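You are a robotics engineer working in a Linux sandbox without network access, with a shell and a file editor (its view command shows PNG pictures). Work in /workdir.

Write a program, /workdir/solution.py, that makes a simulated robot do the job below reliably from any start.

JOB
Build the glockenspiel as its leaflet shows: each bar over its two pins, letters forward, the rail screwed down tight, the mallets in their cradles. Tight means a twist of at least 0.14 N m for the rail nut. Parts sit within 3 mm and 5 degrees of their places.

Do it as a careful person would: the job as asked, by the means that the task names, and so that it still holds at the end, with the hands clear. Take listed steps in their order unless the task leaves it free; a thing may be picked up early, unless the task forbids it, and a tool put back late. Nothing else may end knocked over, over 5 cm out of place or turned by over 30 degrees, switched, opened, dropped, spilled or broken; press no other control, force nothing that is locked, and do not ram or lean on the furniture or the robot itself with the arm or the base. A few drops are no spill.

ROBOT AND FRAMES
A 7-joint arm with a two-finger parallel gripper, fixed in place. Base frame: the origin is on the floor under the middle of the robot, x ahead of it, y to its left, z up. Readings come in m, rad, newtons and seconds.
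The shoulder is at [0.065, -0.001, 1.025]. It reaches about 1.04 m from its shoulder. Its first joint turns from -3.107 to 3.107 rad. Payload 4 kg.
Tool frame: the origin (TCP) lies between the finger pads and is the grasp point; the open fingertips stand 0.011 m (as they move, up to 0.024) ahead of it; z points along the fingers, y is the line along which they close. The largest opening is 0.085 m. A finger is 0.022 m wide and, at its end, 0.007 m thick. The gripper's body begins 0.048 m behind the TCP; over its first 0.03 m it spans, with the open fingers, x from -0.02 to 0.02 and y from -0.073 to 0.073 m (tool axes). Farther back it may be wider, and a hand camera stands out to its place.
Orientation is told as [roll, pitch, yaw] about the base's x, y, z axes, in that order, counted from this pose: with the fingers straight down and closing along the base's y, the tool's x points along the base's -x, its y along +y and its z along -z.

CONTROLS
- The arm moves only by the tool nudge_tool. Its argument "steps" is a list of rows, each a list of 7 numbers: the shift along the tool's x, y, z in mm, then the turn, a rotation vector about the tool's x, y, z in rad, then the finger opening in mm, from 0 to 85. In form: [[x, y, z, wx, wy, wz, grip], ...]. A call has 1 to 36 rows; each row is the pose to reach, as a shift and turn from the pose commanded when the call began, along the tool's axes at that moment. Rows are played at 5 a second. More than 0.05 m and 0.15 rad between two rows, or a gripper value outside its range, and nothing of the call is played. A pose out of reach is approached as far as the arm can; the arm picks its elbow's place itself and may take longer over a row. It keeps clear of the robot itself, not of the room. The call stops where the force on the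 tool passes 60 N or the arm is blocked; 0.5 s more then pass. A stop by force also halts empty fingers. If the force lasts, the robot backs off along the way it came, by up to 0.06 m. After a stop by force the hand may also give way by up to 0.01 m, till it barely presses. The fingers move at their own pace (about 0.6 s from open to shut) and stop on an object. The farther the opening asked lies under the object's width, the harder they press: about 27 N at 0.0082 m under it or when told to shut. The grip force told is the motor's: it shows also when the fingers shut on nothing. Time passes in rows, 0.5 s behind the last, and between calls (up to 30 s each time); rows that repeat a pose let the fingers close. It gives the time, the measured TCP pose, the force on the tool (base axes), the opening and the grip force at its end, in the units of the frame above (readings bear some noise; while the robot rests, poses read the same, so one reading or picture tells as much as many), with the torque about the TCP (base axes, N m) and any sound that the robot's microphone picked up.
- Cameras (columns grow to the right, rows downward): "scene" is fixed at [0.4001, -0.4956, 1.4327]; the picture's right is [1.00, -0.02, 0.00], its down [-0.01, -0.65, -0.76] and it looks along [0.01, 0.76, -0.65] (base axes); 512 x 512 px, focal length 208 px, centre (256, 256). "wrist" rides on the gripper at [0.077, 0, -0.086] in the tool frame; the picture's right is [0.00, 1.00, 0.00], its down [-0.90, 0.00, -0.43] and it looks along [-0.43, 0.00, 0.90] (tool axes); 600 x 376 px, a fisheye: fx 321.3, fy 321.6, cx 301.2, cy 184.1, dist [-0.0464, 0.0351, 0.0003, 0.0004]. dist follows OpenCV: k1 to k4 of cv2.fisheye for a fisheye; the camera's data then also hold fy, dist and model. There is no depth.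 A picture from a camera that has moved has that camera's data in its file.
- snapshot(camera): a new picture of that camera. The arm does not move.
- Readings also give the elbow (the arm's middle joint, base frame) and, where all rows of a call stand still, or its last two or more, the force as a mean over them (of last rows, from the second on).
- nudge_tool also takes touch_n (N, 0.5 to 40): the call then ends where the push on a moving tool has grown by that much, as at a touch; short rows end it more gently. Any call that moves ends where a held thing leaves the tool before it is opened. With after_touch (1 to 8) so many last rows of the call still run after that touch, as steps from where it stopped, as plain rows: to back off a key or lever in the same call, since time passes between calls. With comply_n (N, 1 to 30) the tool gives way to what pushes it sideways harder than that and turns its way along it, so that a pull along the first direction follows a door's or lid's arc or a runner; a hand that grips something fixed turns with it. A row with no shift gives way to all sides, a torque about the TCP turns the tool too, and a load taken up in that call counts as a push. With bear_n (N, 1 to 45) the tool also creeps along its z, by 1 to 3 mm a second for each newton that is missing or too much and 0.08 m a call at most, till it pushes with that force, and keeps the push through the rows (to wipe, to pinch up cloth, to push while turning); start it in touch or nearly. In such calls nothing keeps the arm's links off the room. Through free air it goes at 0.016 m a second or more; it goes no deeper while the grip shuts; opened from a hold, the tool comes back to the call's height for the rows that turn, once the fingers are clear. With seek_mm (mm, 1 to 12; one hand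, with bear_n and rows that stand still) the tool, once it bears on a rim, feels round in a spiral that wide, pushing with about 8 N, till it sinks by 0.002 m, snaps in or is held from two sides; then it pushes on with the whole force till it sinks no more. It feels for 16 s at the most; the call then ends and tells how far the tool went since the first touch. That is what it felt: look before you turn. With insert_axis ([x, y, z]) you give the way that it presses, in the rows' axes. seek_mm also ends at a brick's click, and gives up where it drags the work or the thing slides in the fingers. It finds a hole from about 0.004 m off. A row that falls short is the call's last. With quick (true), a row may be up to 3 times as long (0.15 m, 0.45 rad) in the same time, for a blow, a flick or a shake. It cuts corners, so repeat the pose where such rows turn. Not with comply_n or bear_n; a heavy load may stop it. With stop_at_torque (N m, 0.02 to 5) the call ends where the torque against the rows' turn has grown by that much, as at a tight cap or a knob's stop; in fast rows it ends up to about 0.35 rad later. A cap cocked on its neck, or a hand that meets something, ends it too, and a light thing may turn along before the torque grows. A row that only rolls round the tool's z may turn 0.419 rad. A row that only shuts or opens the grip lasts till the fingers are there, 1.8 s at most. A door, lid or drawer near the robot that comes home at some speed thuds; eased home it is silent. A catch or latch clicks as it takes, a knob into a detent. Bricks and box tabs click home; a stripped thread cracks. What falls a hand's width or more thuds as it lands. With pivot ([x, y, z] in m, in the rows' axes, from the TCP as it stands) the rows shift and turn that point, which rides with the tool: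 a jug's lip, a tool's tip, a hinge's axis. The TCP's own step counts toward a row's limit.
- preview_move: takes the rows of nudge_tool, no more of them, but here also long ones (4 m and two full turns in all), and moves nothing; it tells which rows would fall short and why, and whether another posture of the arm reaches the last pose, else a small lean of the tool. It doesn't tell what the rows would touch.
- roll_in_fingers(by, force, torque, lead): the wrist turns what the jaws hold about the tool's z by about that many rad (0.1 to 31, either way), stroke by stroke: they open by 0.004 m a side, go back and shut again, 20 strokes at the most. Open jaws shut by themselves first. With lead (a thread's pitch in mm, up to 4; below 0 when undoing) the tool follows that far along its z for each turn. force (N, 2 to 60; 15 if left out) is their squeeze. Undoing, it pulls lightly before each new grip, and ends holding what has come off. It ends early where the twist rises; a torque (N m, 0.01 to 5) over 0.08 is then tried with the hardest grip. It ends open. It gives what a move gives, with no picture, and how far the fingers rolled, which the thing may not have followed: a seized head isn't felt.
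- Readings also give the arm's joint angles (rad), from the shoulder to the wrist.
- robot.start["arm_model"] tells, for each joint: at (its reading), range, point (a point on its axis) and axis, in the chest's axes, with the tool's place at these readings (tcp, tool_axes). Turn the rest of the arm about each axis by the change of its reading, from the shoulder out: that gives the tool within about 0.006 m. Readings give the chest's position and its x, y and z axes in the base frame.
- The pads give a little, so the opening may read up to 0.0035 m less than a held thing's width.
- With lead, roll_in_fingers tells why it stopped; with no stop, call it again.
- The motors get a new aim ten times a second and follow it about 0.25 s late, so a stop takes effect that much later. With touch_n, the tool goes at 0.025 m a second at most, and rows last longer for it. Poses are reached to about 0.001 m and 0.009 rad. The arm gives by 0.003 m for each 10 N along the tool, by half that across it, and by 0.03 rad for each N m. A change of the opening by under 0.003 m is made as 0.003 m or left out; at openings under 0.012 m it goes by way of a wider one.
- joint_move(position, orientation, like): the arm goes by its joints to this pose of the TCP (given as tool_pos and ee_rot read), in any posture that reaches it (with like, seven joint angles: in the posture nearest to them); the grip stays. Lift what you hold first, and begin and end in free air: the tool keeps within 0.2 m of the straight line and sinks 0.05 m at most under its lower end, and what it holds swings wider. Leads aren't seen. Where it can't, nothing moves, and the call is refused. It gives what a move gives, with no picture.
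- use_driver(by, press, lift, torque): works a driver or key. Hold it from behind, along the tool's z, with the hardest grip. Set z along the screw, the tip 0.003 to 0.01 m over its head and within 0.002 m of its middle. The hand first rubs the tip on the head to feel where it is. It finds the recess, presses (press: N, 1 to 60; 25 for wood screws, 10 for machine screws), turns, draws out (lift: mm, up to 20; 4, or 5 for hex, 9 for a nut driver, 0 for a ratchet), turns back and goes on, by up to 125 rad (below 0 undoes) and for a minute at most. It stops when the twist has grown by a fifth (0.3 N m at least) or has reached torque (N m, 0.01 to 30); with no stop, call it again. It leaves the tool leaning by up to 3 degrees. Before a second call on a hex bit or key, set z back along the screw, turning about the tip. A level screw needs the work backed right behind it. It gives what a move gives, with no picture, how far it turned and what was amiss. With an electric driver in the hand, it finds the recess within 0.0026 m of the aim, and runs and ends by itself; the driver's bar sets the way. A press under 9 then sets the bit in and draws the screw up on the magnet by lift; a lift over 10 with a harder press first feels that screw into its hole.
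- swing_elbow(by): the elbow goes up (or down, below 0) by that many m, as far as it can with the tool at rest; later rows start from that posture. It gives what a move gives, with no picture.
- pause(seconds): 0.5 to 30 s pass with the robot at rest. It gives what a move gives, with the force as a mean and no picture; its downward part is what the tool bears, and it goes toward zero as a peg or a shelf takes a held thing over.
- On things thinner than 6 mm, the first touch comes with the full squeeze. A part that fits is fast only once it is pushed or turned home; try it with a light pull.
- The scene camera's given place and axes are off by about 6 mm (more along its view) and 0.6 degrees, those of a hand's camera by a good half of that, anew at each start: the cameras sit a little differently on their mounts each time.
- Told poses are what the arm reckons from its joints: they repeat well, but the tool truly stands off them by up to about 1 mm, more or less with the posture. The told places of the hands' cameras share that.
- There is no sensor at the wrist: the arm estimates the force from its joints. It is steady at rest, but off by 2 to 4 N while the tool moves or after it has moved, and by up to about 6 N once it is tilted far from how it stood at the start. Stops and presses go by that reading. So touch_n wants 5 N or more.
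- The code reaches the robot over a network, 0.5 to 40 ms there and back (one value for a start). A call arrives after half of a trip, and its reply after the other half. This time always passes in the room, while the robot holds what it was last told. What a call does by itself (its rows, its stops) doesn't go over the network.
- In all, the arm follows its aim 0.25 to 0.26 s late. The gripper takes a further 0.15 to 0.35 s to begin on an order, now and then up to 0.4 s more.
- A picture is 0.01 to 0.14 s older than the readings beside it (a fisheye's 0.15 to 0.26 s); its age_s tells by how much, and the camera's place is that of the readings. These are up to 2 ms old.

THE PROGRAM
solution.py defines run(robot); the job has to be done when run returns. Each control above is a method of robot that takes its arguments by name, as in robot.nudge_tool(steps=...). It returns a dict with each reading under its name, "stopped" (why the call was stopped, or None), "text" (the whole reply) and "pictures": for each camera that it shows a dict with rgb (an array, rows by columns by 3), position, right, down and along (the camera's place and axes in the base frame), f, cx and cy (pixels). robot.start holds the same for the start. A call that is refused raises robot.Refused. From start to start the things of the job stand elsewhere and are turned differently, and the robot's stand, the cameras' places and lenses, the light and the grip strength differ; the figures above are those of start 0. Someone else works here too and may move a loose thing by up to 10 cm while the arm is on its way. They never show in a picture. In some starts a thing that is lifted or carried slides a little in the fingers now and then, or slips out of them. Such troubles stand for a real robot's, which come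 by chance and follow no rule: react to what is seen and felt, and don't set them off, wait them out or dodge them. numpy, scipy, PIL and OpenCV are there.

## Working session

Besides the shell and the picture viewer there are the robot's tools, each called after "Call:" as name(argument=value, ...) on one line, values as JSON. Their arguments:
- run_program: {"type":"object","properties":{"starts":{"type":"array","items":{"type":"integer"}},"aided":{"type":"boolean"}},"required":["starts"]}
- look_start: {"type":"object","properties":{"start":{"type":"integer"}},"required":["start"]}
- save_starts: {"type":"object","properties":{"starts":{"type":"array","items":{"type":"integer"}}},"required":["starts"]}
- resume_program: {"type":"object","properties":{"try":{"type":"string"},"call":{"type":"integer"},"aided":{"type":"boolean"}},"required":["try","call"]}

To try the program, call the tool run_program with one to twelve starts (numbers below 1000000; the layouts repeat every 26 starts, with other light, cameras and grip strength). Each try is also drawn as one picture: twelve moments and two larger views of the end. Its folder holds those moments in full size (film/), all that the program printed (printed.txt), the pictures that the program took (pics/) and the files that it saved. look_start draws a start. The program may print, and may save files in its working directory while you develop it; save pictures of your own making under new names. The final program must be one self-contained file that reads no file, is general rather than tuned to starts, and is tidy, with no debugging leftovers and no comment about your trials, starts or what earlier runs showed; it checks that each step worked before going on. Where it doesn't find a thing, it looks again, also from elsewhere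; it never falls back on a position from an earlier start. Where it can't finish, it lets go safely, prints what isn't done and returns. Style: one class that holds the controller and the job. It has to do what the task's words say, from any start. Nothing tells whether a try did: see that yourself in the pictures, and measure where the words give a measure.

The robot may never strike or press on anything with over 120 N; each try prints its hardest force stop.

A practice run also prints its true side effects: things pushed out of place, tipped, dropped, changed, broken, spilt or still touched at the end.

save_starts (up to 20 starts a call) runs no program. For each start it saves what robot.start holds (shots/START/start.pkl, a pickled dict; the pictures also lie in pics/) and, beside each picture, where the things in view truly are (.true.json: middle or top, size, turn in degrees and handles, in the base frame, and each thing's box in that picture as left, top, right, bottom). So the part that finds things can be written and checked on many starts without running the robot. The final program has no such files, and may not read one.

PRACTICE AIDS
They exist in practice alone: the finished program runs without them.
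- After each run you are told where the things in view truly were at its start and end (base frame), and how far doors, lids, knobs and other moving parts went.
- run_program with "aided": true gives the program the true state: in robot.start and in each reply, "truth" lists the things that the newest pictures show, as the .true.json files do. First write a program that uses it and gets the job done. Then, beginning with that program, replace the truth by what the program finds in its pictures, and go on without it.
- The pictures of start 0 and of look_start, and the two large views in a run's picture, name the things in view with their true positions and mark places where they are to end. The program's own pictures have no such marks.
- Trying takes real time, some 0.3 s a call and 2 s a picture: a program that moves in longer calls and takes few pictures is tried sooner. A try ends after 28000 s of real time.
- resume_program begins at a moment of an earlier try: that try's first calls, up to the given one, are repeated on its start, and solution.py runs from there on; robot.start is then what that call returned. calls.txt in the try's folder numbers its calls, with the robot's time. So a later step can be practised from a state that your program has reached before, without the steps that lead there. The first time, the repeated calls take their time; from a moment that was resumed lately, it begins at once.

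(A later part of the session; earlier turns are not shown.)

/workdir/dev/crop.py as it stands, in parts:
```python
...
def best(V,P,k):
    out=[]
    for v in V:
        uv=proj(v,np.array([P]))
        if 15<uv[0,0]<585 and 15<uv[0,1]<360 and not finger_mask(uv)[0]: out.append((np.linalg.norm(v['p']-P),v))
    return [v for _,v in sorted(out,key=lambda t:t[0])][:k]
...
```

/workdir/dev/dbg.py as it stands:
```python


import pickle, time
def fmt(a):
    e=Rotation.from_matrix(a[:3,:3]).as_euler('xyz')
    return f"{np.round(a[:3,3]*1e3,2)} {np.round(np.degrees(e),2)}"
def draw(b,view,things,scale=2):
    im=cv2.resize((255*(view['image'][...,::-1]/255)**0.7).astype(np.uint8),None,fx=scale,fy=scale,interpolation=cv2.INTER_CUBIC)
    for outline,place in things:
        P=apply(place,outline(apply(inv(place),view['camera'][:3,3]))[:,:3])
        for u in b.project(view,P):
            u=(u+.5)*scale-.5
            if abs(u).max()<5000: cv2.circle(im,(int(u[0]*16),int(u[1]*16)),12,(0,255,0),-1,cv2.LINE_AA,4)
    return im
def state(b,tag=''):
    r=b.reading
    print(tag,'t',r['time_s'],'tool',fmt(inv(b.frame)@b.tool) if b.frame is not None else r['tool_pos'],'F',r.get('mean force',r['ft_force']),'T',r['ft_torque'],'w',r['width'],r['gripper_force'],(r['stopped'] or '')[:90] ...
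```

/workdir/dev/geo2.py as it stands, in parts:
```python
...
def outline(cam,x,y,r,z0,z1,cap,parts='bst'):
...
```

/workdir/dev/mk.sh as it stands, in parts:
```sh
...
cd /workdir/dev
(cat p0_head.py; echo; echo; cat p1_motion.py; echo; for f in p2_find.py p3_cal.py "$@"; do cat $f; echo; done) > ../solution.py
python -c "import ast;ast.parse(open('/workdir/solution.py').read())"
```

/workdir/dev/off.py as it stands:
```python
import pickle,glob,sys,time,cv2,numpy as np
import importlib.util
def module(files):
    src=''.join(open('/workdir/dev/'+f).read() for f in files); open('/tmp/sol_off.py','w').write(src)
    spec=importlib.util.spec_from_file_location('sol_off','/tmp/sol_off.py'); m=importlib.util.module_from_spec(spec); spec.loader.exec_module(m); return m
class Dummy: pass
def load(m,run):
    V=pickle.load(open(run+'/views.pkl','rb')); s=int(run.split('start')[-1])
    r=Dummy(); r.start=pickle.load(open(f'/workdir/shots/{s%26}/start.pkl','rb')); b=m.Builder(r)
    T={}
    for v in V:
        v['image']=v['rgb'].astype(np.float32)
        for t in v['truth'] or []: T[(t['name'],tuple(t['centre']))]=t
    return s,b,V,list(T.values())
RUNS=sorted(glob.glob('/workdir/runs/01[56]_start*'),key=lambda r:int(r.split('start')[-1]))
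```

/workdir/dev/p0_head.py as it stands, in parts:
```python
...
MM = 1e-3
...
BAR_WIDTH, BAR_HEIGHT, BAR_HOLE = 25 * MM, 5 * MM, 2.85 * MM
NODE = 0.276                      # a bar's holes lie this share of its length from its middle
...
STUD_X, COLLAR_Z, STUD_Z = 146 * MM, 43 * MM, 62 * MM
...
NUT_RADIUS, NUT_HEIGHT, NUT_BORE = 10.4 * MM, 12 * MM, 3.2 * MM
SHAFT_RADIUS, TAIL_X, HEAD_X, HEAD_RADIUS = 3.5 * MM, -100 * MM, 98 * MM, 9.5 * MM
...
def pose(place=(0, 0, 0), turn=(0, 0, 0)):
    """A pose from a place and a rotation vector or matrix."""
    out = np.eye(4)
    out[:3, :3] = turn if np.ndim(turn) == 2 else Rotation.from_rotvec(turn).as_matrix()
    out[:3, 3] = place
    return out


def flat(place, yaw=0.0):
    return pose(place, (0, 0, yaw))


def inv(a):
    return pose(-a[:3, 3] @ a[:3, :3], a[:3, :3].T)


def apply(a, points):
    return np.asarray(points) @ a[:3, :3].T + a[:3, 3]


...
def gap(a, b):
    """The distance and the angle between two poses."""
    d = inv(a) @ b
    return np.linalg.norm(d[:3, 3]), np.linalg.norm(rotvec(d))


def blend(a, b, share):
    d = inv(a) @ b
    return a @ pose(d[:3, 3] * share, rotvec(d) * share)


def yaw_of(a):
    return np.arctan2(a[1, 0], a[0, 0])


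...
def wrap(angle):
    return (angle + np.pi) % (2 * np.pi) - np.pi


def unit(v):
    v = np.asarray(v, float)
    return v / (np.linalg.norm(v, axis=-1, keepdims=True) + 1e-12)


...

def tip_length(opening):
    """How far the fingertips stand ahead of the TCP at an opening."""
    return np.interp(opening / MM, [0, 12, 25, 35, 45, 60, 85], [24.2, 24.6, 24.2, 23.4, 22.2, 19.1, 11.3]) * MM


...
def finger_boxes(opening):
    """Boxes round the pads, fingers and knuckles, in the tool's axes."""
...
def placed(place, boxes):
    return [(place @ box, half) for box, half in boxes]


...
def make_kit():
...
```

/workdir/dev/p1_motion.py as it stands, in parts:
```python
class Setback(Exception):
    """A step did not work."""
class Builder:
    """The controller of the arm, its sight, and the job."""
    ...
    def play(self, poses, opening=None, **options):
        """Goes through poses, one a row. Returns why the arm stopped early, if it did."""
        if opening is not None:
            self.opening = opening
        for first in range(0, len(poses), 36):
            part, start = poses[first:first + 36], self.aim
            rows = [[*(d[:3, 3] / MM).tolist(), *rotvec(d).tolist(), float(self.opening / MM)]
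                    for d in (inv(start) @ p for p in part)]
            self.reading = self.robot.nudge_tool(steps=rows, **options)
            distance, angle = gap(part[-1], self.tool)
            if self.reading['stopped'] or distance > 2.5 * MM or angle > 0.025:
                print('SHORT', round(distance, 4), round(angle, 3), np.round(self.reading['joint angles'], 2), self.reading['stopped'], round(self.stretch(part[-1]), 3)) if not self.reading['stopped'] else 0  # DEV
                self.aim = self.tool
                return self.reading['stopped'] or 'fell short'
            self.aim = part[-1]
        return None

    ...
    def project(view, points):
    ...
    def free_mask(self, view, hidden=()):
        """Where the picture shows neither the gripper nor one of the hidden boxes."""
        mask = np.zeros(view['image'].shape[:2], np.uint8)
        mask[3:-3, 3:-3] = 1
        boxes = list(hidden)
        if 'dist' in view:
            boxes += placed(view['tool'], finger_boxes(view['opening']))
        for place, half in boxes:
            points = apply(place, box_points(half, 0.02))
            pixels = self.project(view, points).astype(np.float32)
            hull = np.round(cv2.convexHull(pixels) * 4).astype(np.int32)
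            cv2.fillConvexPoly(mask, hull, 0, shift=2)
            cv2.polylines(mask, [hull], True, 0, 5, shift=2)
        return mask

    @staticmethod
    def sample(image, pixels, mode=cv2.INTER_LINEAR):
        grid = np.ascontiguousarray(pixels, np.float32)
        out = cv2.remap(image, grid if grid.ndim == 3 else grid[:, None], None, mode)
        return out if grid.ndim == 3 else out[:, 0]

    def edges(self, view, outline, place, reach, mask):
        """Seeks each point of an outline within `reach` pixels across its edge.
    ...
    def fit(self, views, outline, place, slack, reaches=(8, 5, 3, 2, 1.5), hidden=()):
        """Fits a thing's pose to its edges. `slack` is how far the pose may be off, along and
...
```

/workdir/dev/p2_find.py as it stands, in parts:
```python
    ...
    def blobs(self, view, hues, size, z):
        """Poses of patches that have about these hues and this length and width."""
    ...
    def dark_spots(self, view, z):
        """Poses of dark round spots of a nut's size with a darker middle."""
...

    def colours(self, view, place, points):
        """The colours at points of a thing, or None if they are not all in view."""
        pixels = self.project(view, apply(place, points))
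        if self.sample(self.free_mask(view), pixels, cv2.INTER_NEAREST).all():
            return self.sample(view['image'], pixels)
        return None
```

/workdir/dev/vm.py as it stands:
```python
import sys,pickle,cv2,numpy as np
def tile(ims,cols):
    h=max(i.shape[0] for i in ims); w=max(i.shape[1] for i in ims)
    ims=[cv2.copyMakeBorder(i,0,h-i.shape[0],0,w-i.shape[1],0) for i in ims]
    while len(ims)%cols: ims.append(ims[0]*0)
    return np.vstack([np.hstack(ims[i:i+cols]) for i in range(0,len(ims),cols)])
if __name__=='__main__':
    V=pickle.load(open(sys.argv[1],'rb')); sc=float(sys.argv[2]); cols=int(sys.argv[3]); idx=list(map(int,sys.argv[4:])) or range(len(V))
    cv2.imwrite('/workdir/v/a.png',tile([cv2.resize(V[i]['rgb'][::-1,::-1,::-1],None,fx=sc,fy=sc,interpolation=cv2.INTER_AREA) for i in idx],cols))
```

Call:
run_program(starts=[29,30,35], aided=true)

```text
start 29: the program crashed; ended at 27 s after 14 calls; force stops 0; side effects: none; picture: runs/019_start29/film.png
truly, at the start (base frame, m): glockenspiel frame middle [0.598, 0.407, 0.756], turned -50.0 degrees; tone bar middle [0.354, 0.538, 0.742], turned -44.0 degrees; tone bar middle [0.788, 0.056, 0.742], turned -42.0 degrees; tone bar middle [0.672, 0.161, 0.742], turned -42.0 degrees; tone bar middle [0.28, 0.611, 0.742], turned -44.0 degrees; tone bar middle [0.711, 0.126, 0.742], turned -42.0 degrees; tone bar middle [0.391, 0.501, 0.742], turned -44.0 degrees; tone bar middle [0.75, 0.091, 0.742], turned -42.0 degrees; tone bar middle [0.317, 0.574, 0.742], turned -44.0 degrees; keeper rail middle [0.479, 0.284, 0.729], turned -45.0 degrees; mallet middle [0.464, 0.682, 0.744], turned -44.0 degrees; mallet middle [0.854, 0.24, 0.744], turned -42.0 degrees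; rail nut middle [0.366, 0.667, 0.736], turned 82.0 degrees; rail nut middle [0.517, 0.195, 0.731], turned -135.0 degrees
truly, at the end (base frame, m): glockenspiel frame middle [0.598, 0.407, 0.756], turned -50.0 degrees; tone bar middle [0.354, 0.538, 0.742], turned -44.0 degrees; tone bar middle [0.672, 0.161, 0.742], turned -42.0 degrees; tone bar middle [0.28, 0.611, 0.742], turned -44.0 degrees; tone bar middle [0.711, 0.126, 0.742], turned -42.0 degrees; tone bar middle [0.391, 0.501, 0.742], turned -44.0 degrees; tone bar middle [0.75, 0.091, 0.742], turned -42.0 degrees; tone bar middle [0.317, 0.574, 0.742], turned -44.0 degrees; keeper rail middle [0.479, 0.284, 0.729], turned -45.0 degrees; mallet middle [0.464, 0.682, 0.744], turned -44.0 degrees; mallet middle [0.854, 0.24, 0.744], turned -42.0 degrees; rail nut middle [0.366, 0.667, 0.736], turned 82.0 degrees; rail nut middle [0.517, 0.195, 0.731], turned -135.0 degrees; glockenspiel leaflet middle [0.792, 0.565, 0.858], turned -46.0 degrees; parts rest middle [0.377, 0.599, 0.738], turned -44.0 degrees; parts rest middle [0.77, 0.153, 0.738], turned -42.0 degrees
SHORT 0.0029 0.009 [ 0.74  1.11  0.19  0.66 -0.17  1.37 -1.14] None 0.698
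Traceback (most recent call last):
  File "solution.py", line 711, in run
    b.find_frame(); V=b.calibrate()
                      ~~~~~~~~~~~^^
  File "solution.py", line 663, in calibrate
    self.travel(shifted(tool, -1.2 * self.frame[:3, 1] * max(0, self.stretch(tool) - 0.71)))
    ~~~~~~~~~~~^^^^^^^^^^^^^^^^^^^^^^^^^^^^^^^^^^^^^^^^^^^^^^^^^^^^^^^^^^^^^^^^^^^^^^^^^^^^^
  File "solution.py", line 439, in travel
    raise Setback(f'the arm stopped on its way: {why}')
<run_path>.Setback: the arm stopped on its way: fell short

start 30: the program ran to its end; ended at 46 s after 35 calls; force stops 0; side effects: none; picture: runs/019_start30/film.png
truly, at the start (base frame, m): glockenspiel frame middle [0.538, 0.326, 0.756], turned -41.0 degrees; tone bar middle [0.273, 0.468, 0.742], turned -46.0 degrees; tone bar middle [0.728, -0.032, 0.742], turned -47.0 degrees; tone bar middle [0.621, 0.082, 0.742], turned -47.0 degrees; tone bar middle [0.201, 0.543, 0.742], turned -46.0 degrees; tone bar middle [0.657, 0.044, 0.742], turned -47.0 degrees; tone bar middle [0.309, 0.43, 0.742], turned -46.0 degrees; tone bar middle [0.692, 0.006, 0.742], turned -47.0 degrees; tone bar middle [0.237, 0.506, 0.742], turned -46.0 degrees; keeper rail middle [0.388, 0.218, 0.729], turned -41.0 degrees; mallet middle [0.388, 0.609, 0.744], turned -46.0 degrees; mallet middle [0.809, 0.145, 0.744], turned -47.0 degrees; rail nut middle [0.311, 0.589, 0.736], turned 26.0 degrees; rail nut middle [0.533, 0.078, 0.731], turned -136.0 degrees; parts rest middle [0.718, 0.066, 0.738], turned -47.0 degrees
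truly, at the end (base frame, m): glockenspiel frame middle [0.538, 0.326, 0.756], turned -41.0 degrees; tone bar middle [0.273, 0.468, 0.742], turned -46.0 degrees; tone bar middle [0.728, -0.032, 0.742], turned -47.0 degrees; tone bar middle [0.621, 0.082, 0.742], turned -47.0 degrees; tone bar middle [0.201, 0.543, 0.742], turned -46.0 degrees; tone bar middle [0.657, 0.044, 0.742], turned -47.0 degrees; tone bar middle [0.309, 0.43, 0.742], turned -46.0 degrees; tone bar middle [0.692, 0.006, 0.742], turned -47.0 degrees; tone bar middle [0.237, 0.506, 0.742], turned -46.0 degrees; keeper rail middle [0.388, 0.218, 0.729], turned -41.0 degrees; mallet middle [0.388, 0.609, 0.744], turned -46.0 degrees; mallet middle [0.809, 0.145, 0.744], turned -47.0 degrees; rail nut middle [0.311, 0.589, 0.736], turned 26.0 degrees; rail nut middle [0.533, 0.078, 0.731], turned -136.0 degrees; parts rest middle [0.298, 0.528, 0.738], turned -46.0 degrees
truly, parts that move: c six piano key turns from 0 (shut) to 3 (open) degrees: -0 at the start, -0 to -0 on the way, -0 at the end
725.5 46.2 [ 1.3  0.2  0.3  2.2  0.5  0.4 -1.2]

start 35: the program ran to its end; ended at 48 s after 35 calls; force stops 0; side effects: none; picture: runs/019_start35/film.png
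truly, at the start (base frame, m): glockenspiel frame middle [0.612, 0.251, 0.756], turned -45.0 degrees; tone bar middle [0.334, 0.39, 0.742], turned -48.0 degrees; tone bar middle [0.785, -0.091, 0.742], turned -48.0 degrees; tone bar middle [0.681, 0.025, 0.742], turned -48.0 degrees; tone bar middle [0.264, 0.467, 0.742], turned -48.0 degrees; tone bar middle [0.716, -0.014, 0.742], turned -48.0 degrees; tone bar middle [0.369, 0.352, 0.742], turned -48.0 degrees; tone bar middle [0.751, -0.053, 0.742], turned -48.0 degrees; tone bar middle [0.299, 0.429, 0.742], turned -48.0 degrees; keeper rail middle [0.484, 0.145, 0.729], turned -43.0 degrees; mallet middle [0.452, 0.528, 0.744], turned -48.0 degrees; mallet middle [0.871, 0.084, 0.744], turned -48.0 degrees; rail nut middle [0.453, 0.126, 0.731], turned 131.0 degrees; rail nut middle [0.845, 0.054, 0.736], turned -66.0 degrees; parts rest middle [0.778, 0.007, 0.738], turned -48.0 degrees
truly, at the end (base frame, m): glockenspiel frame middle [0.612, 0.251, 0.756], turned -45.0 degrees; tone bar middle [0.334, 0.39, 0.742], turned -48.0 degrees; tone bar middle [0.785, -0.091, 0.742], turned -48.0 degrees; tone bar middle [0.681, 0.025, 0.742], turned -48.0 degrees; tone bar middle [0.264, 0.467, 0.742], turned -48.0 degrees; tone bar middle [0.716, -0.014, 0.742], turned -48.0 degrees; tone bar middle [0.369, 0.352, 0.742], turned -48.0 degrees; tone bar middle [0.751, -0.053, 0.742], turned -48.0 degrees; tone bar middle [0.299, 0.429, 0.742], turned -48.0 degrees; keeper rail middle [0.484, 0.145, 0.729], turned -43.0 degrees; mallet middle [0.452, 0.528, 0.744], turned -48.0 degrees; mallet middle [0.871, 0.084, 0.744], turned -48.0 degrees; rail nut middle [0.453, 0.126, 0.731], turned 131.0 degrees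; rail nut middle [0.845, 0.054, 0.736], turned -66.0 degrees; parts rest middle [0.361, 0.45, 0.738], turned -48.0 degrees
truly, parts that move: c six piano key turns from 0 (shut) to 3 (open) degrees: -0 at the start, -0 to -0 on the way, -0 at the end; b five piano key turns from 0 (shut) to 3 (open) degrees: -0 at the start, -0 to -0 on the way, -0 at the end; a sharp five piano key turns from 0 (shut) to 3 (open) degrees: -0 at the start, -0 to -0 on the way, -0 at the end
SHORT 0.0026 0.008 [-0.62  0.92 -0.66  1.11  0.21  1.    0.92] None 0.625
330 -140 .398, -2.372]
ft_force: [-1.8, -0.7, -1.9]
mean force: [-1.47, -0.65, -1.45]
ft_torque: [0.16, -0.32, 0.09]
width: 0.0852
gripper_force: 0.1
joint angles: [-0.62, 0.923, -0.663, 1.108, 0.213, 1.005, 0.915]
elbow: [0.328, -0.1989, 1.281]
joints allow a turn about the tool's z of: [4.538, -2.443]
chest position: [0.0001, 0.0001, 1.0249]
chest axes: [[1.0, 0.0, 0.0], [0.0, 1.0, 0.0], [0.0, 0.0, 1.0]]
SHORT 0.0028 0.006 [ 0.85  0.83 -0.29  1.17  0.42  0.8  -0.46] None 0.616
-330 170  -2.358]
ft_force: [-0.7, -1.0, -1.4]
mean force: [-0.46, -0.43, -1.51]
ft_torque: [-0.04, 0.01, 0.0]
width: 0.0852
gripper_force: 0.0
joint angles: [0.848, 0.831, -0.286, 1.169, 0.421, 0.805, -0.459]
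elbow: [0.269, 0.228, 1.3098]
joints allow a turn about the tool's z of: [3.316, -3.84]
chest position: [0.0001, 0.0001, 1.0249]
chest axes: [[1.0, 0.0001, 0.0], [-0.0001, 1.0, 0.0], [0.0, 0.0, 1.0]]
725.1 48.0 [ 0.9  0.3  0.1  2.2  0.5  0.4 -1.2]
```

```bash
cd /workdir/dev; python - <<'E'
s=open('p1_motion.py').read()
s=s.replace("distance > 2.5 * MM or angle > 0.025","distance > 6 * MM or angle > 0.05")
s=s.replace("""                    raise Setback(f'the arm stopped on its way: {why}')
""","""                    raise Setback(f'the arm stopped on its way: {why}')
                self.aim = blend(self.aim, self.tool, 0.4)
""")
open('p1_motion.py','w').write(s)
E
cat >> off.py <<'E'
def sets(m):
    import os
    CAL=pickle.load(open('/workdir/dev/cal.pkl','rb'))
    for run in sorted(glob.glob('/workdir/runs/01[89]_start*'))+RUNS:
        if not os.path.exists(run+'/views.pkl'): continue
        s=int(run.split('start')[-1])
        if run in RUNS:
            s,b,V,T=load(m,run); b.trim,b.frame=CAL[s]; V=[v for v in V if v['tag']!='sweep']
            for v in V: v['camera']=v['told']@b.trim
        else:
            D=pickle.load(open(run+'/views.pkl','rb')); r=Dummy(); r.start=pickle.load(open(f'/workdir/shots/{s%26}/start.pkl','rb')); b=m.Builder(r)
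            V,T,b.trim,b.frame=D['views'],D['truth'],D['trim'],D['frame']
            for v in V: v['image']=v['rgb'].astype(np.float32)
        b.table=b.frame[2,3]
        yield s,b,V,T
E
cat > t_nutv.py <<'E'
from off import *
from vm import tile
m=module(['p0_head.py','p1_motion.py','p2_find.py','p3_cal.py','dbg.py']); globals().update({k:v for k,v in vars(m).items() if not k.startswith('__')})
ims=[]
for s,b,V,T in sets(m):
    for t in T:
        if t['name']!='rail nut': continue
        c=np.array(t['centre']); best=None
        for v in V:
            u=b.project(v,c); d=np.linalg.norm(v['camera'][:3,3]-c)
            if 25<u[0]<575 and 25<u[1]<350 and b.free_mask(v)[int(u[1])-12:int(u[1])+12,int(u[0])-12:int(u[0])+12].all():
                if best is None or d<best[0]: best=(d,v,u)
        if best is None: print(s,'unseen',np.round(apply(inv(b.frame),c),2)); continue
        d,v,u=best; im=cv2.getRectSubPix(v['rgb'][...,::-1].copy(),(48,48),tuple(map(float,u)))
        im=cv2.resize((255*(im/255)**0.6).astype(np.uint8),(144,144),interpolation=cv2.INTER_CUBIC); cv2.putText(im,f"{s} t{t['tilt']}",(2,12),0,0.4,(0,255,255)); ims.append(im)
cv2.imwrite('/workdir/v/a.png',tile(ims,10))
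E
python t_nutv.py
```

```text
(no output)
```

View /workdir/v/a.png

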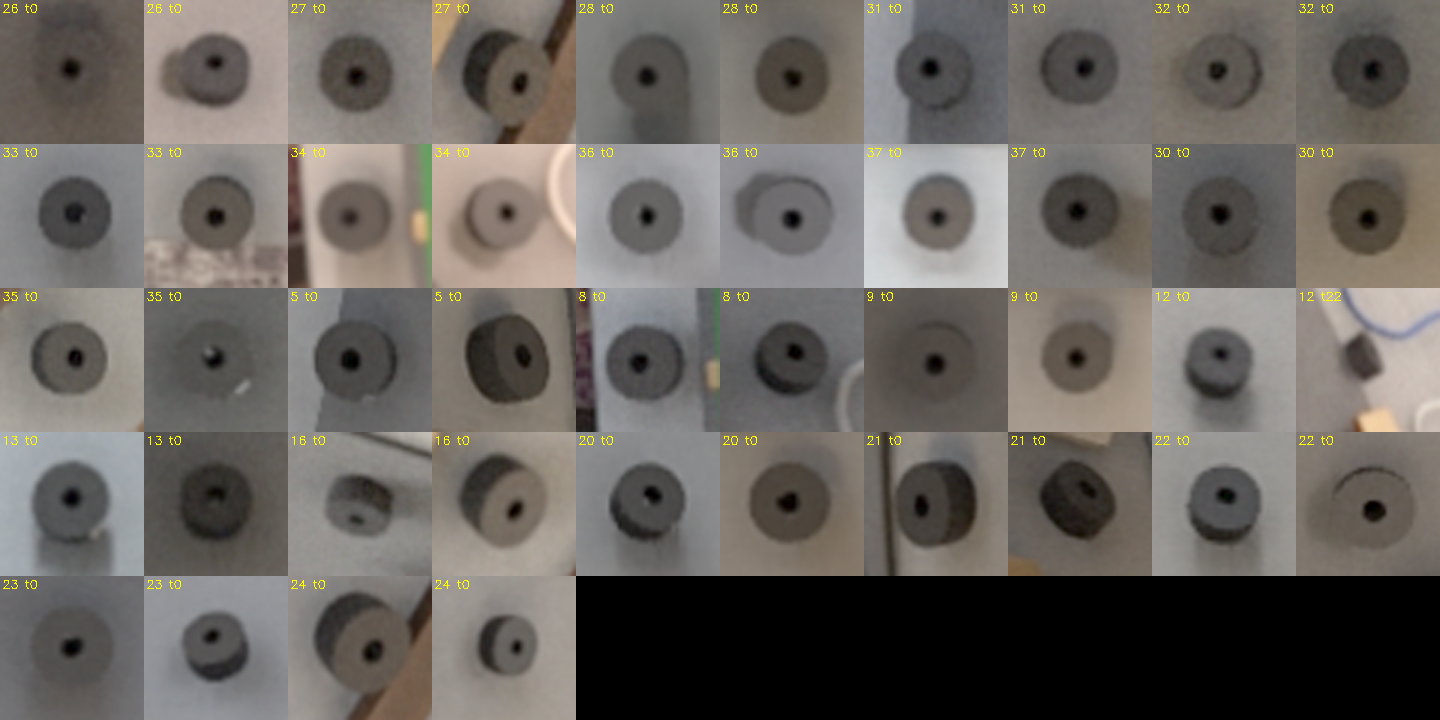

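```bash
cd /workdir/dev; python - <<'E'
s=open('p2_find.py').read()
i=s.index("    def colours(")
s=s[:i]+'''    def colours(self, view, place, xs, ys, z):
        """The colours at points of a thing; they are NaN where it is out of view."""
        pixels = self.project(view, apply(place, np.column_stack([a.ravel() for a in np.broadcast_arrays(xs, ys, z)])))
        seen = self.sample(self.free_mask(view), pixels, cv2.INTER_NEAREST) > 0
        return np.where(seen[:, None], self.sample(view['image'], pixels) + 2, np.nan)

    def support(self, view, outline, place, hidden=()):
        """How many points of an outline have a clear edge, how many are in view, and how many there are."""
        offset, contrast = self.edges(view, outline, place, 4, self.free_mask(view, hidden))[2:4]
        return (np.sum((np.abs(offset) < 1) & (contrast > 5)), len(offset),
                len(outline(apply(inv(place), view['camera'][:3, 3]))))

    def likeness(self, view, part, place):
        """How much a picture looks like a part at a pose, from 0 to 1; None if it cannot tell."""
        sight = view['camera'][:3, 3] - place[:3, 3]
        if np.linalg.norm(sight) > 0.45 or unit(sight) @ place[:3, 2] < 0.6:
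            return None
        if part.kind == 'nut':
            angles, radii = np.arange(12) * np.pi / 6, np.array([[0.7], [5.2], [6.8], [8.4]]) * MM
            seen = self.colours(view, place, radii * np.cos(angles), radii * np.sin(angles), NUT_HEIGHT / 2)
            if np.isnan(seen[:24]).any():
                return None
            low, face, high = np.nanpercentile(seen[12:].mean(1), [8, 50, 92])
            flaws = [(seen[:12].mean() / face - 0.4) / 0.4, ((high - low) / face - 0.2) / 0.35,
                     (hue_and_saturation(seen[12:])[1] - 0.33) / 0.2]
            return float(np.clip(1 - max(flaws), 0, 1))
        found, visible, total = self.support(view, part.outline, place)
        run = np.linspace(-0.2, 0.2, 9)[:, None] * part.blob[0]
        face = self.colours(view, place, run, np.array([-0.25, 0.25]) * part.width, min(part.half[2], part.width / 3))
        if visible < 0.6 * total or np.isnan(face).all():
            return None
        hue, saturation = hue_and_saturation(face)
        if (hue - part.hues[0] + 6) % 360 > part.hues[1] - part.hues[0] + 12 or saturation < 0.15:
            return 0.0
        if part.kind == 'mallet':
            spread = np.array([-5, 0, 5]) * MM
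            dark = self.colours(view, place, HEAD_X + spread[:, None], spread, 0)
        else:
            hole = STUD_X if part.kind == 'rail' else NODE * part.blob[0]
            dark = self.colours(view, place, [-hole, hole], 0, part.half[2])
        if np.isnan(dark).all():
            return None
        plain = np.nanmedian(np.linalg.norm(dark - np.nanmedian(face, 0), axis=1)) < 0.25 * np.nanmedian(face.max(1))
        return found / visible * (0.5 if plain else 1)

    def letter_end(self, views, part, place):
        """Above zero if a bar's letter is at its end toward -x, below zero if at the other."""
        votes, run, across = 0.0, np.linspace(0.34, 0.45, 9)[:, None] * part.blob[0], np.linspace(-5, 5, 9) * MM
        for view in views:
            ends = [self.colours(view, place, side * run, across, BAR_HEIGHT / 2) for side in (-1, 1)]
            if not np.isnan(ends).any():
                near, far = (end.std(0).max() for end in ends)
                votes += (near - far) / (near + far + 2)
        return votes

    def guesses(self, view, part):
        z = self.table + part.rests[0]
        if part.kind == 'nut':
            return self.dark_spots(view, z)
        turns = (0, np.pi) if part.kind == 'mallet' else (0,)
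        return [guess @ flat((0, 0, 0), turn) @ pose((4 * MM * (part.kind == 'mallet'), 0, 0))
                for guess in self.blobs(view, part.hues, part.blob, z) for turn in turns]

    def judge(self, views, part, place):
        """The evidence of all pictures for a part at a pose, and how many of them tell."""
        marks = [mark for mark in (self.likeness(view, part, place) for view in views) if mark is not None]
        return sum(marks) - 0.55 * len(marks), len(marks)

    def search(self, views, part):
        """The poses at which pictures show a part, the likeliest first."""
        found = []
        for view in views:
            for guess in self.guesses(view, part):
                if part.kind == 'nut':
                    if (self.likeness(view, part, guess) or 0) < 0.2:
                        continue
                else:
                    guess = self.fit([view], part.outline, guess, (8, 8, 5, 5, 5, 100))[0]
                    if (self.likeness(view, part, guess) or 0) < 0.6:
                        continue
                if any(gap(guess, other)[0] < 8 * MM and score > 0.3 for score, other in found):
                    continue
                telling = [other for other in views if self.likeness(other, part, guess) is not None]
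                slack = (3, 3, 3, 0, 0, 0) if part.kind == 'nut' else (5, 5, 4, 5 * (part.kind != 'mallet'), 20, 30)
                place = self.fit(telling, part.outline, guess, slack, (5, 3, 2, 1.5))[0]
                found.append((self.judge(views, part, place)[0], place))
        return sorted(found, key=lambda entry: -entry[0])
'''
open('p2_find.py','w').write(s)
s=open('p0_head.py').read()
s=s.replace('''def tip_length(''','''def hue_and_saturation(colours):
    return cv2.cvtColor(np.nanmedian(colours, 0).astype(np.float32)[None, None], cv2.COLOR_RGB2HSV)[0, 0, :2]


def tip_length(''')
open('p0_head.py','w').write(s)
s=open('p1_motion.py').read()
s=s.replace('''        mask = np.zeros(view['image'].shape[:2], np.uint8)
        mask[3:-3, 3:-3] = 1
        boxes = list(hidden)
        if 'dist' in view:
            boxes += placed(view['tool'], finger_boxes(view['opening']))
''','''        if 'mask' in view:
            if not hidden:
                return view['mask']
            mask, boxes = view['mask'].copy(), hidden
        else:
            mask = view['mask'] = np.pad(np.ones(np.array(view['image'].shape[:2]) - 6, np.uint8), 3)
            boxes = placed(view['tool'], finger_boxes(view['opening']))
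''').replace('''            cv2.polylines(mask, [hull], True, 0, 5, shift=2)
        return mask
''','''            cv2.polylines(mask, [hull], True, 0, 5, shift=2)
        return mask if boxes is hidden else self.free_mask(view, hidden)
''')
open('p1_motion.py','w').write(s)
E
cat > t_find.py <<'E'
from off import *
m=module(['p0_head.py','p1_motion.py','p2_find.py','p3_cal.py','dbg.py']); globals().update({k:v for k,v in vars(m).items() if not k.startswith('__')})
for s,b,V,T in sets(m):
    out=[]; t0=time.time(); bars=[]
    for part in make_kit():
        if part.name.startswith('second'): continue
        name={'bar':'tone bar','rail':'keeper rail','nut':'rail nut','mallet':'mallet'}[part.kind]
        tt=[t for t in T if t['name']==name and (part.kind!='bar' or abs(t['size'][1]-2*part.half[0])<0.001)]
        good=[(-9,0,0,0) for t in tt]; bad=(-9,)
        for sc,P in b.search(V,part):
            d=[np.linalg.norm(P[:2,3]-t['centre'][:2]) for t in tt]; k=int(np.argmin(d))
            if d[k]<0.008 and (part.kind!='mallet' or abs(wrap(yaw_of(P)-np.radians(tt[k]['yaw'])))<0.1):
                le=b.letter_end(V,part,P)*np.sign(P[:3,0]@b.frame[:3,1]) if part.kind=='bar' else 0
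                good[k]=max(good[k],(round(sc,1),round(d[k]*1e3),round((P[2,3]-tt[k]['centre'][2])*1e3),le))
            else: bad=max(bad,(round(sc,1),*np.round(apply(inv(b.frame),P[:3,3])*1e3).astype(int).tolist()))
        if part.kind=='bar': bars.append((*good[0],bad[0]))
        else: out.append(f"{part.kind}:{[(float(g[0]),g[1],g[2]) for g in good]}/{tuple(map(float,bad)) if bad[0]>0 else ''}")
    B=np.array(bars)
    print(s,'bars',B[:,0].min(),B[:,1].max(),abs(B[:,2]).max(),'L',B[:,3].min().round(1),'bad',B[:,4].max(),' '.join(out).replace(' ',''),round(time.time()-t0))
E
python t_find.py 2>&1 | tail -n 25
```

```text
26 bars 0.1 2.0 3.0 L 0.9 bad 0.6 rail:[(1.0,2,1)]/(1.3,40.0,-186.0,5.0)nut:[(2.2,1,0),(-0.1,2,5)]/mallet:[(1.4,4,1),(1.0,5,1)]/(0.7,-278.0,76.0,20.0) 10
27 bars -0.0 1.0 3.0 L 2.1 bad -0.2 rail:[(2.4,1,1)]/(1.9,25.0,-157.0,5.0)nut:[(2.2,1,1),(3.1,1,1)]/mallet:[(1.1,4,0),(-9.0,0,0)]/(0.8,275.0,121.0,19.0) 10
28 bars 0.0 1.0 3.0 L 0.9 bad 0.1 rail:[(2.2,1,1)]/(0.8,37.0,-158.0,4.0)nut:[(1.3,1,1),(1.5,1,1)]/mallet:[(1.4,4,1),(1.1,3,1)]/(0.7,272.0,92.0,19.0) 10
31 bars 0.4 1.0 3.0 L 1.5 bad -0.1 rail:[(1.9,1,1)]/(0.8,46.0,-171.0,4.0)nut:[(1.8,1,0),(2.2,1,1)]/mallet:[(1.2,5,0),(1.0,4,1)]/(0.9,-315.0,96.0,18.0) 9
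32 bars -0.0 1.0 3.0 L 1.3 bad 0.7 rail:[(2.2,0,1)]/(1.6,31.0,-186.0,5.0)nut:[(1.3,0,1),(1.8,1,0)]/mallet:[(1.5,4,1),(1.1,3,-1)]/(0.9,-318.0,58.0,19.0) 9
33 bars 0.6 1.0 3.0 L 1.8 bad -0.3 rail:[(2.1,1,0)]/(1.1,-41.0,-145.0,5.0)nut:[(0.9,1,1),(2.2,2,0)]/(0.3,148.0,-163.0,2.0)mallet:[(1.8,4,1),(-9.0,0,0)]/(0.9,-302.0,110.0,20.0) 9
34 bars -0.1 1.0 3.0 L 0.6 bad 0.4 rail:[(1.4,1,1)]/nut:[(1.3,1,1),(1.2,1,-1)]/mallet:[(0.8,7,-1),(0.9,5,1)]/(0.5,266.0,93.0,20.0) 10
36 bars -0.4 1.0 3.0 L 1.0 bad -0.6 rail:[(2.2,0,1)]/(0.1,-44.0,-193.0,14.0)nut:[(2.2,0,1),(1.8,1,0)]/(1.3,-156.0,-188.0,2.0)mallet:[(-9.0,0,0),(1.2,3,1)]/(0.9,-329.0,89.0,19.0) 10
37 bars -0.0 2.0 2.0 L 1.5 bad 0.3 rail:[(2.5,1,1)]/nut:[(0.4,2,3),(1.8,1,1)]/mallet:[(0.8,3,1),(1.1,3,0)]/(0.7,305.0,79.0,19.0) 8
30 bars -0.0 1.0 4.0 L 0.0 bad 0.6 rail:[(2.8,1,1)]/(0.8,25.0,-180.0,4.0)nut:[(1.8,1,1),(0.8,1,0)]/mallet:[(1.4,5,1),(1.2,4,1)]/(0.7,-284.0,116.0,19.0) 10
35 bars -0.4 1.0 3.0 L 1.8 bad 0.1 rail:[(2.7,1,1)]/(1.7,27.0,-164.0,4.0)nut:[(3.6,1,0),(2.2,0,0)]/(0.3,131.0,-160.0,2.0)mallet:[(1.6,5,1),(1.2,4,0)]/(0.8,288.0,68.0,19.0) 9
5 bars 0.4 2.0 3.0 L 0.0 bad 0.2 rail:[(1.7,0,0)]/(0.8,40.0,-170.0,5.0)nut:[(0.4,2,-1),(0.8,1,2)]/mallet:[(0.7,4,0),(0.4,3,1)]/(0.4,-285.0,94.0,19.0) 6
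8 bars -9.0 2.0 3.0 L 0.0 bad 0.1 rail:[(0.4,2,1)]/(0.9,-23.0,-213.0,4.0)nut:[(0.4,1,2),(0.4,1,2)]/mallet:[(0.7,4,1),(-9.0,0,0)]/(0.4,276.0,93.0,18.0) 6
9 bars -9.0 1.0 3.0 L 0.0 bad 0.1 rail:[(1.8,0,1)]/(0.8,33.0,-164.0,5.0)nut:[(0.3,6,-6),(1.8,1,1)]/mallet:[(0.6,7,0),(0.8,5,2)]/(0.5,293.0,68.0,20.0) 7
12 bars -9.0 8.0 6.0 L 0.0 bad 0.4 rail:[(1.4,2,1)]/(1.0,-34.0,-147.0,6.0)nut:[(0.4,3,1),(-9.0,0,0)]/mallet:[(0.3,5,0),(0.7,7,3)]/(0.5,305.0,95.0,19.0) 7
13 bars 0.1 1.0 4.0 L 0.8 bad 0.1 rail:[(0.9,0,0)]/(0.3,-33.0,-206.0,4.0)nut:[(0.9,0,-1),(0.4,1,2)]/(0.1,155.0,-213.0,3.0)mallet:[(-9.0,0,0),(0.3,7,9)]/(0.4,277.0,72.0,20.0) 6
16 bars 0.1 2.0 3.0 L 0.5 bad 0.3 rail:[(1.6,1,-1)]/(0.2,115.0,-205.0,-1.0)nut:[(2.2,1,0),(2.6,1,0)]/mallet:[(-9.0,0,0),(0.8,4,1)]/ 6
20 bars 0.1 2.0 3.0 L 0.0 bad 0.1 rail:[(0.8,1,0)]/(0.3,77.0,-174.0,4.0)nut:[(0.4,1,2),(0.9,1,1)]/mallet:[(-9.0,0,0),(0.7,5,4)]/(0.5,-337.0,47.0,17.0) 5
21 bars -9.0 4.0 5.0 L 0.0 bad 0.3 rail:[(1.3,0,1)]/(0.7,69.0,-164.0,5.0)nut:[(2.7,0,0),(1.3,1,0)]/mallet:[(0.1,2,13),(0.2,3,8)]/(0.2,-312.0,126.0,23.0) 6
22 bars -0.2 1.0 3.0 L 0.8 bad 0.1 rail:[(1.7,1,1)]/nut:[(0.4,1,2),(1.3,1,0)]/mallet:[(0.7,3,2),(0.8,3,2)]/(0.4,274.0,95.0,20.0) 6
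23 bars -0.3 2.0 5.0 L 0.8 bad 0.3 rail:[(2.1,1,0)]/(0.9,-34.0,-170.0,5.0)nut:[(0.9,1,-1),(0.4,1,2)]/(0.5,125.0,-192.0,3.0)mallet:[(1.1,4,1),(0.4,1,-5)]/(0.4,-301.0,107.0,22.0) 6
24 bars -0.9 2.0 4.0 L 0.8 bad 0.1 rail:[(1.5,2,1)]/(0.5,-46.0,-185.0,5.0)nut:[(2.1,2,1),(0.9,1,2)]/(0.3,177.0,-198.0,3.0)mallet:[(0.9,2,2),(0.4,2,1)]/(0.3,299.0,100.0,15.0) 7
```

```bash
cd /workdir/dev; python - <<'E'
s=open('p2_find.py').read()
i=s.index("    def support("); j=s.index("    def likeness(")
s=s[:i]+'''    def support(self, view, outline, place, hidden=()):
        """The points of an outline that are in view, in its own axes, and which have a clear edge."""
        points, _, offset, contrast, _ = self.edges(view, outline, place, 4, self.free_mask(view, hidden))
        return apply(inv(place), points), (np.abs(offset) < 1.2) & (contrast > 4)

'''+s[j:]
i=s.index("        found, visible, total = self.support"); j=s.index("    def letter_end(")
s=s[:i]+'''        points, found = self.support(view, part.outline, place)
        run = np.linspace(-0.2, 0.2, 9)[:, None] * part.blob[0]
        face = self.colours(view, place, run, np.array([-0.25, 0.25]) * part.width, min(part.half[2], part.width / 3))
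        ends = [end.mean() for end in (found[side * points[:, 0] > part.half[0] - 19 * MM] for side in (-1, 1))
                if len(end) > 6]
        if not ends or np.ptp(points[:, 0]) < 1.2 * part.half[0] or np.isnan(face).all():
            return None
        hue, saturation = hue_and_saturation(face)
        if (hue - part.hues[0] + 6) % 360 > part.hues[1] - part.hues[0] + 12 or saturation < 0.15:
            return 0.0
        if part.kind == 'mallet':
            spread = np.array([-4, 0, 4]) * MM
            head = self.colours(view, place, HEAD_X + spread[:, None], spread, 0)
            if np.isnan(head).any():
                return None
            if np.median(head) > 0.6 * np.nanmedian(face):
                return 0.0
        return float(found.mean() + 2 * min(ends)) / 3

'''+s[j:]
open('p2_find.py','w').write(s)
E
python t_find.py 2>&1 | head -n 11
```

```text
26 bars 0.2 2.0 3.0 L 0.9 bad 0.5 rail:[(3.1,1,1)]/(0.2,-27.0,-182.0,5.0)nut:[(2.2,1,0),(-0.1,2,5)]/mallet:[(1.0,4,1),(0.9,5,1)]/ 10
27 bars 0.6 1.0 3.0 L 2.1 bad 0.3 rail:[(2.8,1,1)]/(0.3,-3.0,-157.0,5.0)nut:[(2.2,1,1),(3.1,1,1)]/mallet:[(1.0,4,0),(0.8,3,1)]/ 10
28 bars 0.0 1.0 3.0 L 0.9 bad 0.2 rail:[(2.4,1,1)]/nut:[(1.3,1,1),(1.5,1,1)]/mallet:[(0.3,3,1),(1.2,3,1)]/ 8
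31 bars 0.3 1.0 3.0 L 1.5 bad 0.4 rail:[(2.3,1,1)]/(0.1,45.0,-171.0,4.0)nut:[(1.8,1,0),(2.2,1,1)]/mallet:[(0.9,5,0),(0.7,4,1)]/ 9
32 bars 0.0 1.0 3.0 L 1.3 bad 0.7 rail:[(2.2,0,1)]/(0.3,30.0,-186.0,5.0)nut:[(1.3,0,1),(1.8,1,0)]/mallet:[(1.2,4,1),(0.7,3,-1)]/ 8
33 bars 0.4 1.0 3.0 L 1.8 bad 0.3 rail:[(3.3,1,1)]/nut:[(0.9,1,1),(2.2,2,0)]/(0.3,148.0,-163.0,2.0)mallet:[(1.9,4,1),(0.6,4,0)]/ 8
34 bars -0.1 1.0 3.0 L 0.5 bad 0.4 rail:[(2.3,1,1)]/nut:[(1.3,1,1),(1.2,1,-1)]/mallet:[(0.8,5,0),(1.1,5,1)]/ 8
36 bars 0.3 1.0 4.0 L 1.0 bad -0.2 rail:[(2.2,0,1)]/nut:[(2.2,0,1),(1.8,1,0)]/(1.3,-156.0,-188.0,2.0)mallet:[(0.8,5,1),(1.2,3,1)]/ 9
37 bars 0.0 2.0 2.0 L 1.5 bad 0.4 rail:[(2.5,1,1)]/nut:[(0.4,2,3),(1.8,1,1)]/mallet:[(0.4,4,1),(1.1,3,0)]/ 8
30 bars -0.2 1.0 4.0 L 0.0 bad 0.3 rail:[(3.0,1,1)]/nut:[(1.8,1,1),(0.8,1,0)]/mallet:[(1.0,5,1),(1.0,4,2)]/ 9
35 bars 0.1 1.0 3.0 L 1.8 bad 0.3 rail:[(3.1,1,0)]/nut:[(3.6,1,0),(2.2,0,0)]/(0.3,131.0,-160.0,2.0)mallet:[(1.1,5,1),(0.7,4,-1)]/ 8
```

```bash
cd /workdir/dev; cat > t_bar.py <<'E'
from off import *
from vm import tile
m=module(['p0_head.py','p1_motion.py','p2_find.py','p3_cal.py','dbg.py']); globals().update({k:v for k,v in vars(m).items() if not k.startswith('__')})
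ims=[]
for s,b,V,T in sets(m):
    if s not in (30,34): continue
    for part in make_kit()[:8]:
        t=[t for t in T if t['name']=='tone bar' and abs(t['size'][1]-2*part.half[0])<0.001][0]
        R=b.search(V,part)
        print(s,part.name,[(round(sc,1),np.round((P[:3,3]-t['centre'])*1e3).astype(int).tolist(),[None if x is None else round(x,1) for x in (b.likeness(v,part,P) for v in V) if x is not None]) for sc,P in R[:2]])
        if s==30 and part.name[:3] in('red','ora','pin','pur'):
            P=R[0][1]; v=min(V,key=lambda v:np.linalg.norm(b.project(v,P[:3,3])-(300,170))); u=b.project(v,P[:3,3])*3
            ims.append(cv2.getRectSubPix(draw(b,v,[(part.outline,P)],3),(300,620),tuple(map(float,u))))
cv2.imwrite('/workdir/v/a.png',tile(ims,4))
E
python t_bar.py
```

```text
34 red bar [(0.7, [0, 1, 1], [0.6, 1.0, 0.7]), (-0.1, [-45, 29, 1], [0.7, 0.6, 0.3])]
34 orange bar [(0.4, [-283, 139, -12], [0.4, 0.7, 0.7, 0.7, 0.6, 0.6]), (0.3, [-503, 443, 4], [0.8, 0.3, 0.9])]
34 yellow bar [(1.0, [-1, 1, 3], [0.7, 1.0, 1.0, 0.4, 0.7]), (0.1, [3, 5, 3], [0.5, 0.5, 0.7, 0.5, 0.8, 0.4])]
34 green bar [(0.4, [-1, 0, 0], [0.4, 1.0, 0.7]), (-0.6, [-11, 19, -20], [0.0, 0.4, 0.7])]
34 teal bar [(1.1, [-1, 0, 3], [0.6, 0.7, 1.0, 0.9]), (-0.5, [1, 9, -18], [0.0, 0.4, 0.7, 0.7])]
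34 blue bar [(1.0, [0, 1, 3], [0.7, 1.0, 1.0]), (-0.1, [3, 4, 3], [0.4, 0.4, 0.7])]
34 purple bar [(0.8, [0, 1, 0], [0.7, 1.0, 0.8])]
34 pink bar [(-0.0, [0, 0, 1], [0.0, 1.0, 0.7]), (-0.0, [0, 0, 1], [0.0, 1.0, 0.7])]
30 red bar [(1.0, [-1, 0, 2], [0.5, 1.0, 1.0, 0.7]), (-0.9, [-4, 10, -7], [0.4, 0.2, 0.3, 0.4])]
30 orange bar [(0.7, [-1, 0, 2], [0.7, 1.0, 0.7]), (0.7, [-1, 0, 2], [0.7, 1.0, 0.7])]
30 yellow bar [(0.6, [1, 1, 4], [0.6, 0.9, 0.8])]
30 green bar [(0.5, [-1, 1, 1], [0.9, 0.7, 0.7]), (-0.2, [4, 2, 16], [0.4, 0.6, 0.6])]
30 teal bar [(0.6, [-1, 1, 3], [0.5, 0.9, 0.8]), (0.0, [-2, 0, -2], [0.3, 0.7, 0.7])]
30 blue bar [(0.4, [-1, 1, 2], [0.7, 0.6, 0.6, 0.7]), (0.2, [-1, 1, 2], [0.7, 0.5, 0.5, 0.7])]
30 purple bar [(0.8, [0, 0, 3], [0.6, 1.0, 0.8]), (0.2, [3, 4, 6], [0.5, 0.7, 0.6])]
30 pink bar [(-0.2, [-1, 0, 2], [0.0, 1.0, 0.5]), (-0.5, [-3, 8, -5], [0.0, 0.3, 0.8])]
```

View /workdir/v/a.png

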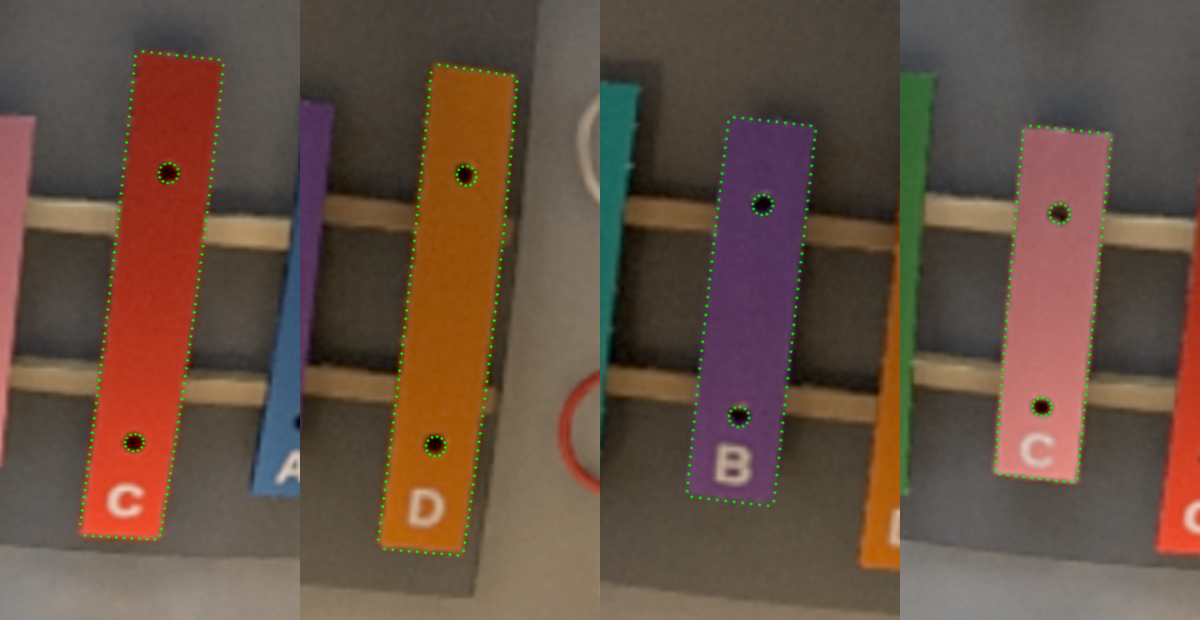

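```bash
cd /workdir; grep -l "tz" runs/*/printed.txt; grep "tz" runs/014*/printed.txt | sed -e 's/the call ended[^[]*//' | cut -c1-175 | awk 'NR<=3||NR%4==0||NR>24' 
```

```text
runs/014_start0/printed.txt
0 625.0 grip 0.0208 24.5 0.0268 end -0.75 tz -0.04 -0.24 -0.13 0.06 [-2.0, 1.2, 3.0]  [([0.568, 0.304, 0.756], -45.0), ([0.513, 0.455, 0.782], 107.0), ([0.718, 0.247, 0.788], 
1 633.2 grip 0.0213 25.3 0.0268 end -0.76 tz 0.04 -0.37 -0.31 -0.01 [0.8, -1.6, 3.2]  [([0.568, 0.304, 0.756], -45.0), ([0.514, 0.455, 0.782], 107.0), ([0.718, 0.247, 0.787], 
2 641.5 grip 0.0213 25.5 0.0273 end -0.75 tz 0.03 -0.12 -0.14 -0.1 [0.0, -2.2, 2.9]  [([0.568, 0.304, 0.756], -45.0), ([0.514, 0.455, 0.782], 107.0), ([0.718, 0.247, 0.787], -
3 649.6 grip 0.0216 25.3 0.0276 end -0.75 tz -0.01 -0.22 -0.29 -0.04 [1.5, -1.6, 3.7]  [([0.568, 0.304, 0.756], -46.0), ([0.514, 0.455, 0.782], 107.0), ([0.718, 0.247, 0.787],
7 684.0 grip 0.0213 25.3 0.0268 end -0.75 tz -0.07 -0.1 -0.08 -0.01 [5.0, -4.2, 3.0] fell short [([0.567, 0.305, 0.756], -45.0), ([0.512, 0.456, 0.782], 107.0), ([0.718, 0.248
11 717.6 grip 0.0216 26.5 0.0273 end -0.75 tz -0.06 -0.31 -0.32 -0.07 [-0.7, -0.4, 3.3]  [([0.567, 0.304, 0.756], -45.0), ([0.513, 0.456, 0.782], 107.0), ([0.717, 0.247, 0.785
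15 750.0 grip 0.0203 24.3 0.0276 end -0.75 tz -0.09 -0.11 -0.23 0.05 [-0.5, -2.1, 3.6]  [([0.567, 0.304, 0.756], -45.0), ([0.513, 0.456, 0.782], 107.0), ([0.717, 0.247, 0.785]
19 782.9 grip 0.0208 24.9 0.0268 end -0.75 tz 0.02 -0.24 -0.26 -0.02 [-1.5, -1.1, 2.9]  [([0.567, 0.304, 0.756], -46.0), ([0.513, 0.455, 0.782], 107.0), ([0.717, 0.247, 0.784]
23 816.4 grip 0.0208 23.9 0.0268 end -0.75 tz 0.05 -0.23 -0.27 -0.08 [0.4, -2.6, 2.9]  [([0.567, 0.304, 0.756], -46.0), ([0.513, 0.455, 0.782], 107.0), ([0.717, 0.247, 0.783],
24 824.6 grip 0.0203 24.1 0.0268 end -0.75 tz 0.05 -0.14 -0.19 0.01 [0.0, -2.4, 3.8]  [([0.567, 0.304, 0.756], -46.0), ([0.513, 0.455, 0.782], 107.0), ([0.717, 0.247, 0.782], 
25 833.0 grip 0.0208 24.4 0.0268 end -0.75 tz 0.1 -0.28 -0.3 -0.15 [0.4, -1.5, 3.3]  [([0.567, 0.304, 0.756], -46.0), ([0.513, 0.455, 0.782], 107.0), ([0.717, 0.247, 0.782], 1
26 841.9 grip 0.0208 25.1 0.0268 end -0.2 tz -0.16 -0.42 -0.27 -0.05 [0.9, 1.2, 2.9] stopped in row 9: the torque grew by the amount asked; the c [([0.567, 0.304, 0.756], -46.
27 848.4 grip 0.0213 26.1 0.0268 end 0.47 tz -0.09 -0.03 0.01 -0.09 [2.7, 3.5, 3.1] stopped in row 4: the torque grew by the amount asked; the c [([0.567, 0.304, 0.756], -46.0
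28 854.8 grip 0.0216 26.5 0.0268 end 0.47 tz -0.11 -0.16 -0.2 -0.07 [1.4, 2.3, 3.9] stopped in row 4: the torque grew by the amount asked; the c [([0.567, 0.304, 0.756], -46.0
29 861.5 grip 0.0216 26.5 0.0268 end 0.43 tz -0.09 0.14 -0.12 -0.14 [3.6, 2.4, 2.0] stopped in row 5: the torque grew by the amount asked; the c [([0.567, 0.304, 0.756], -46.0
```

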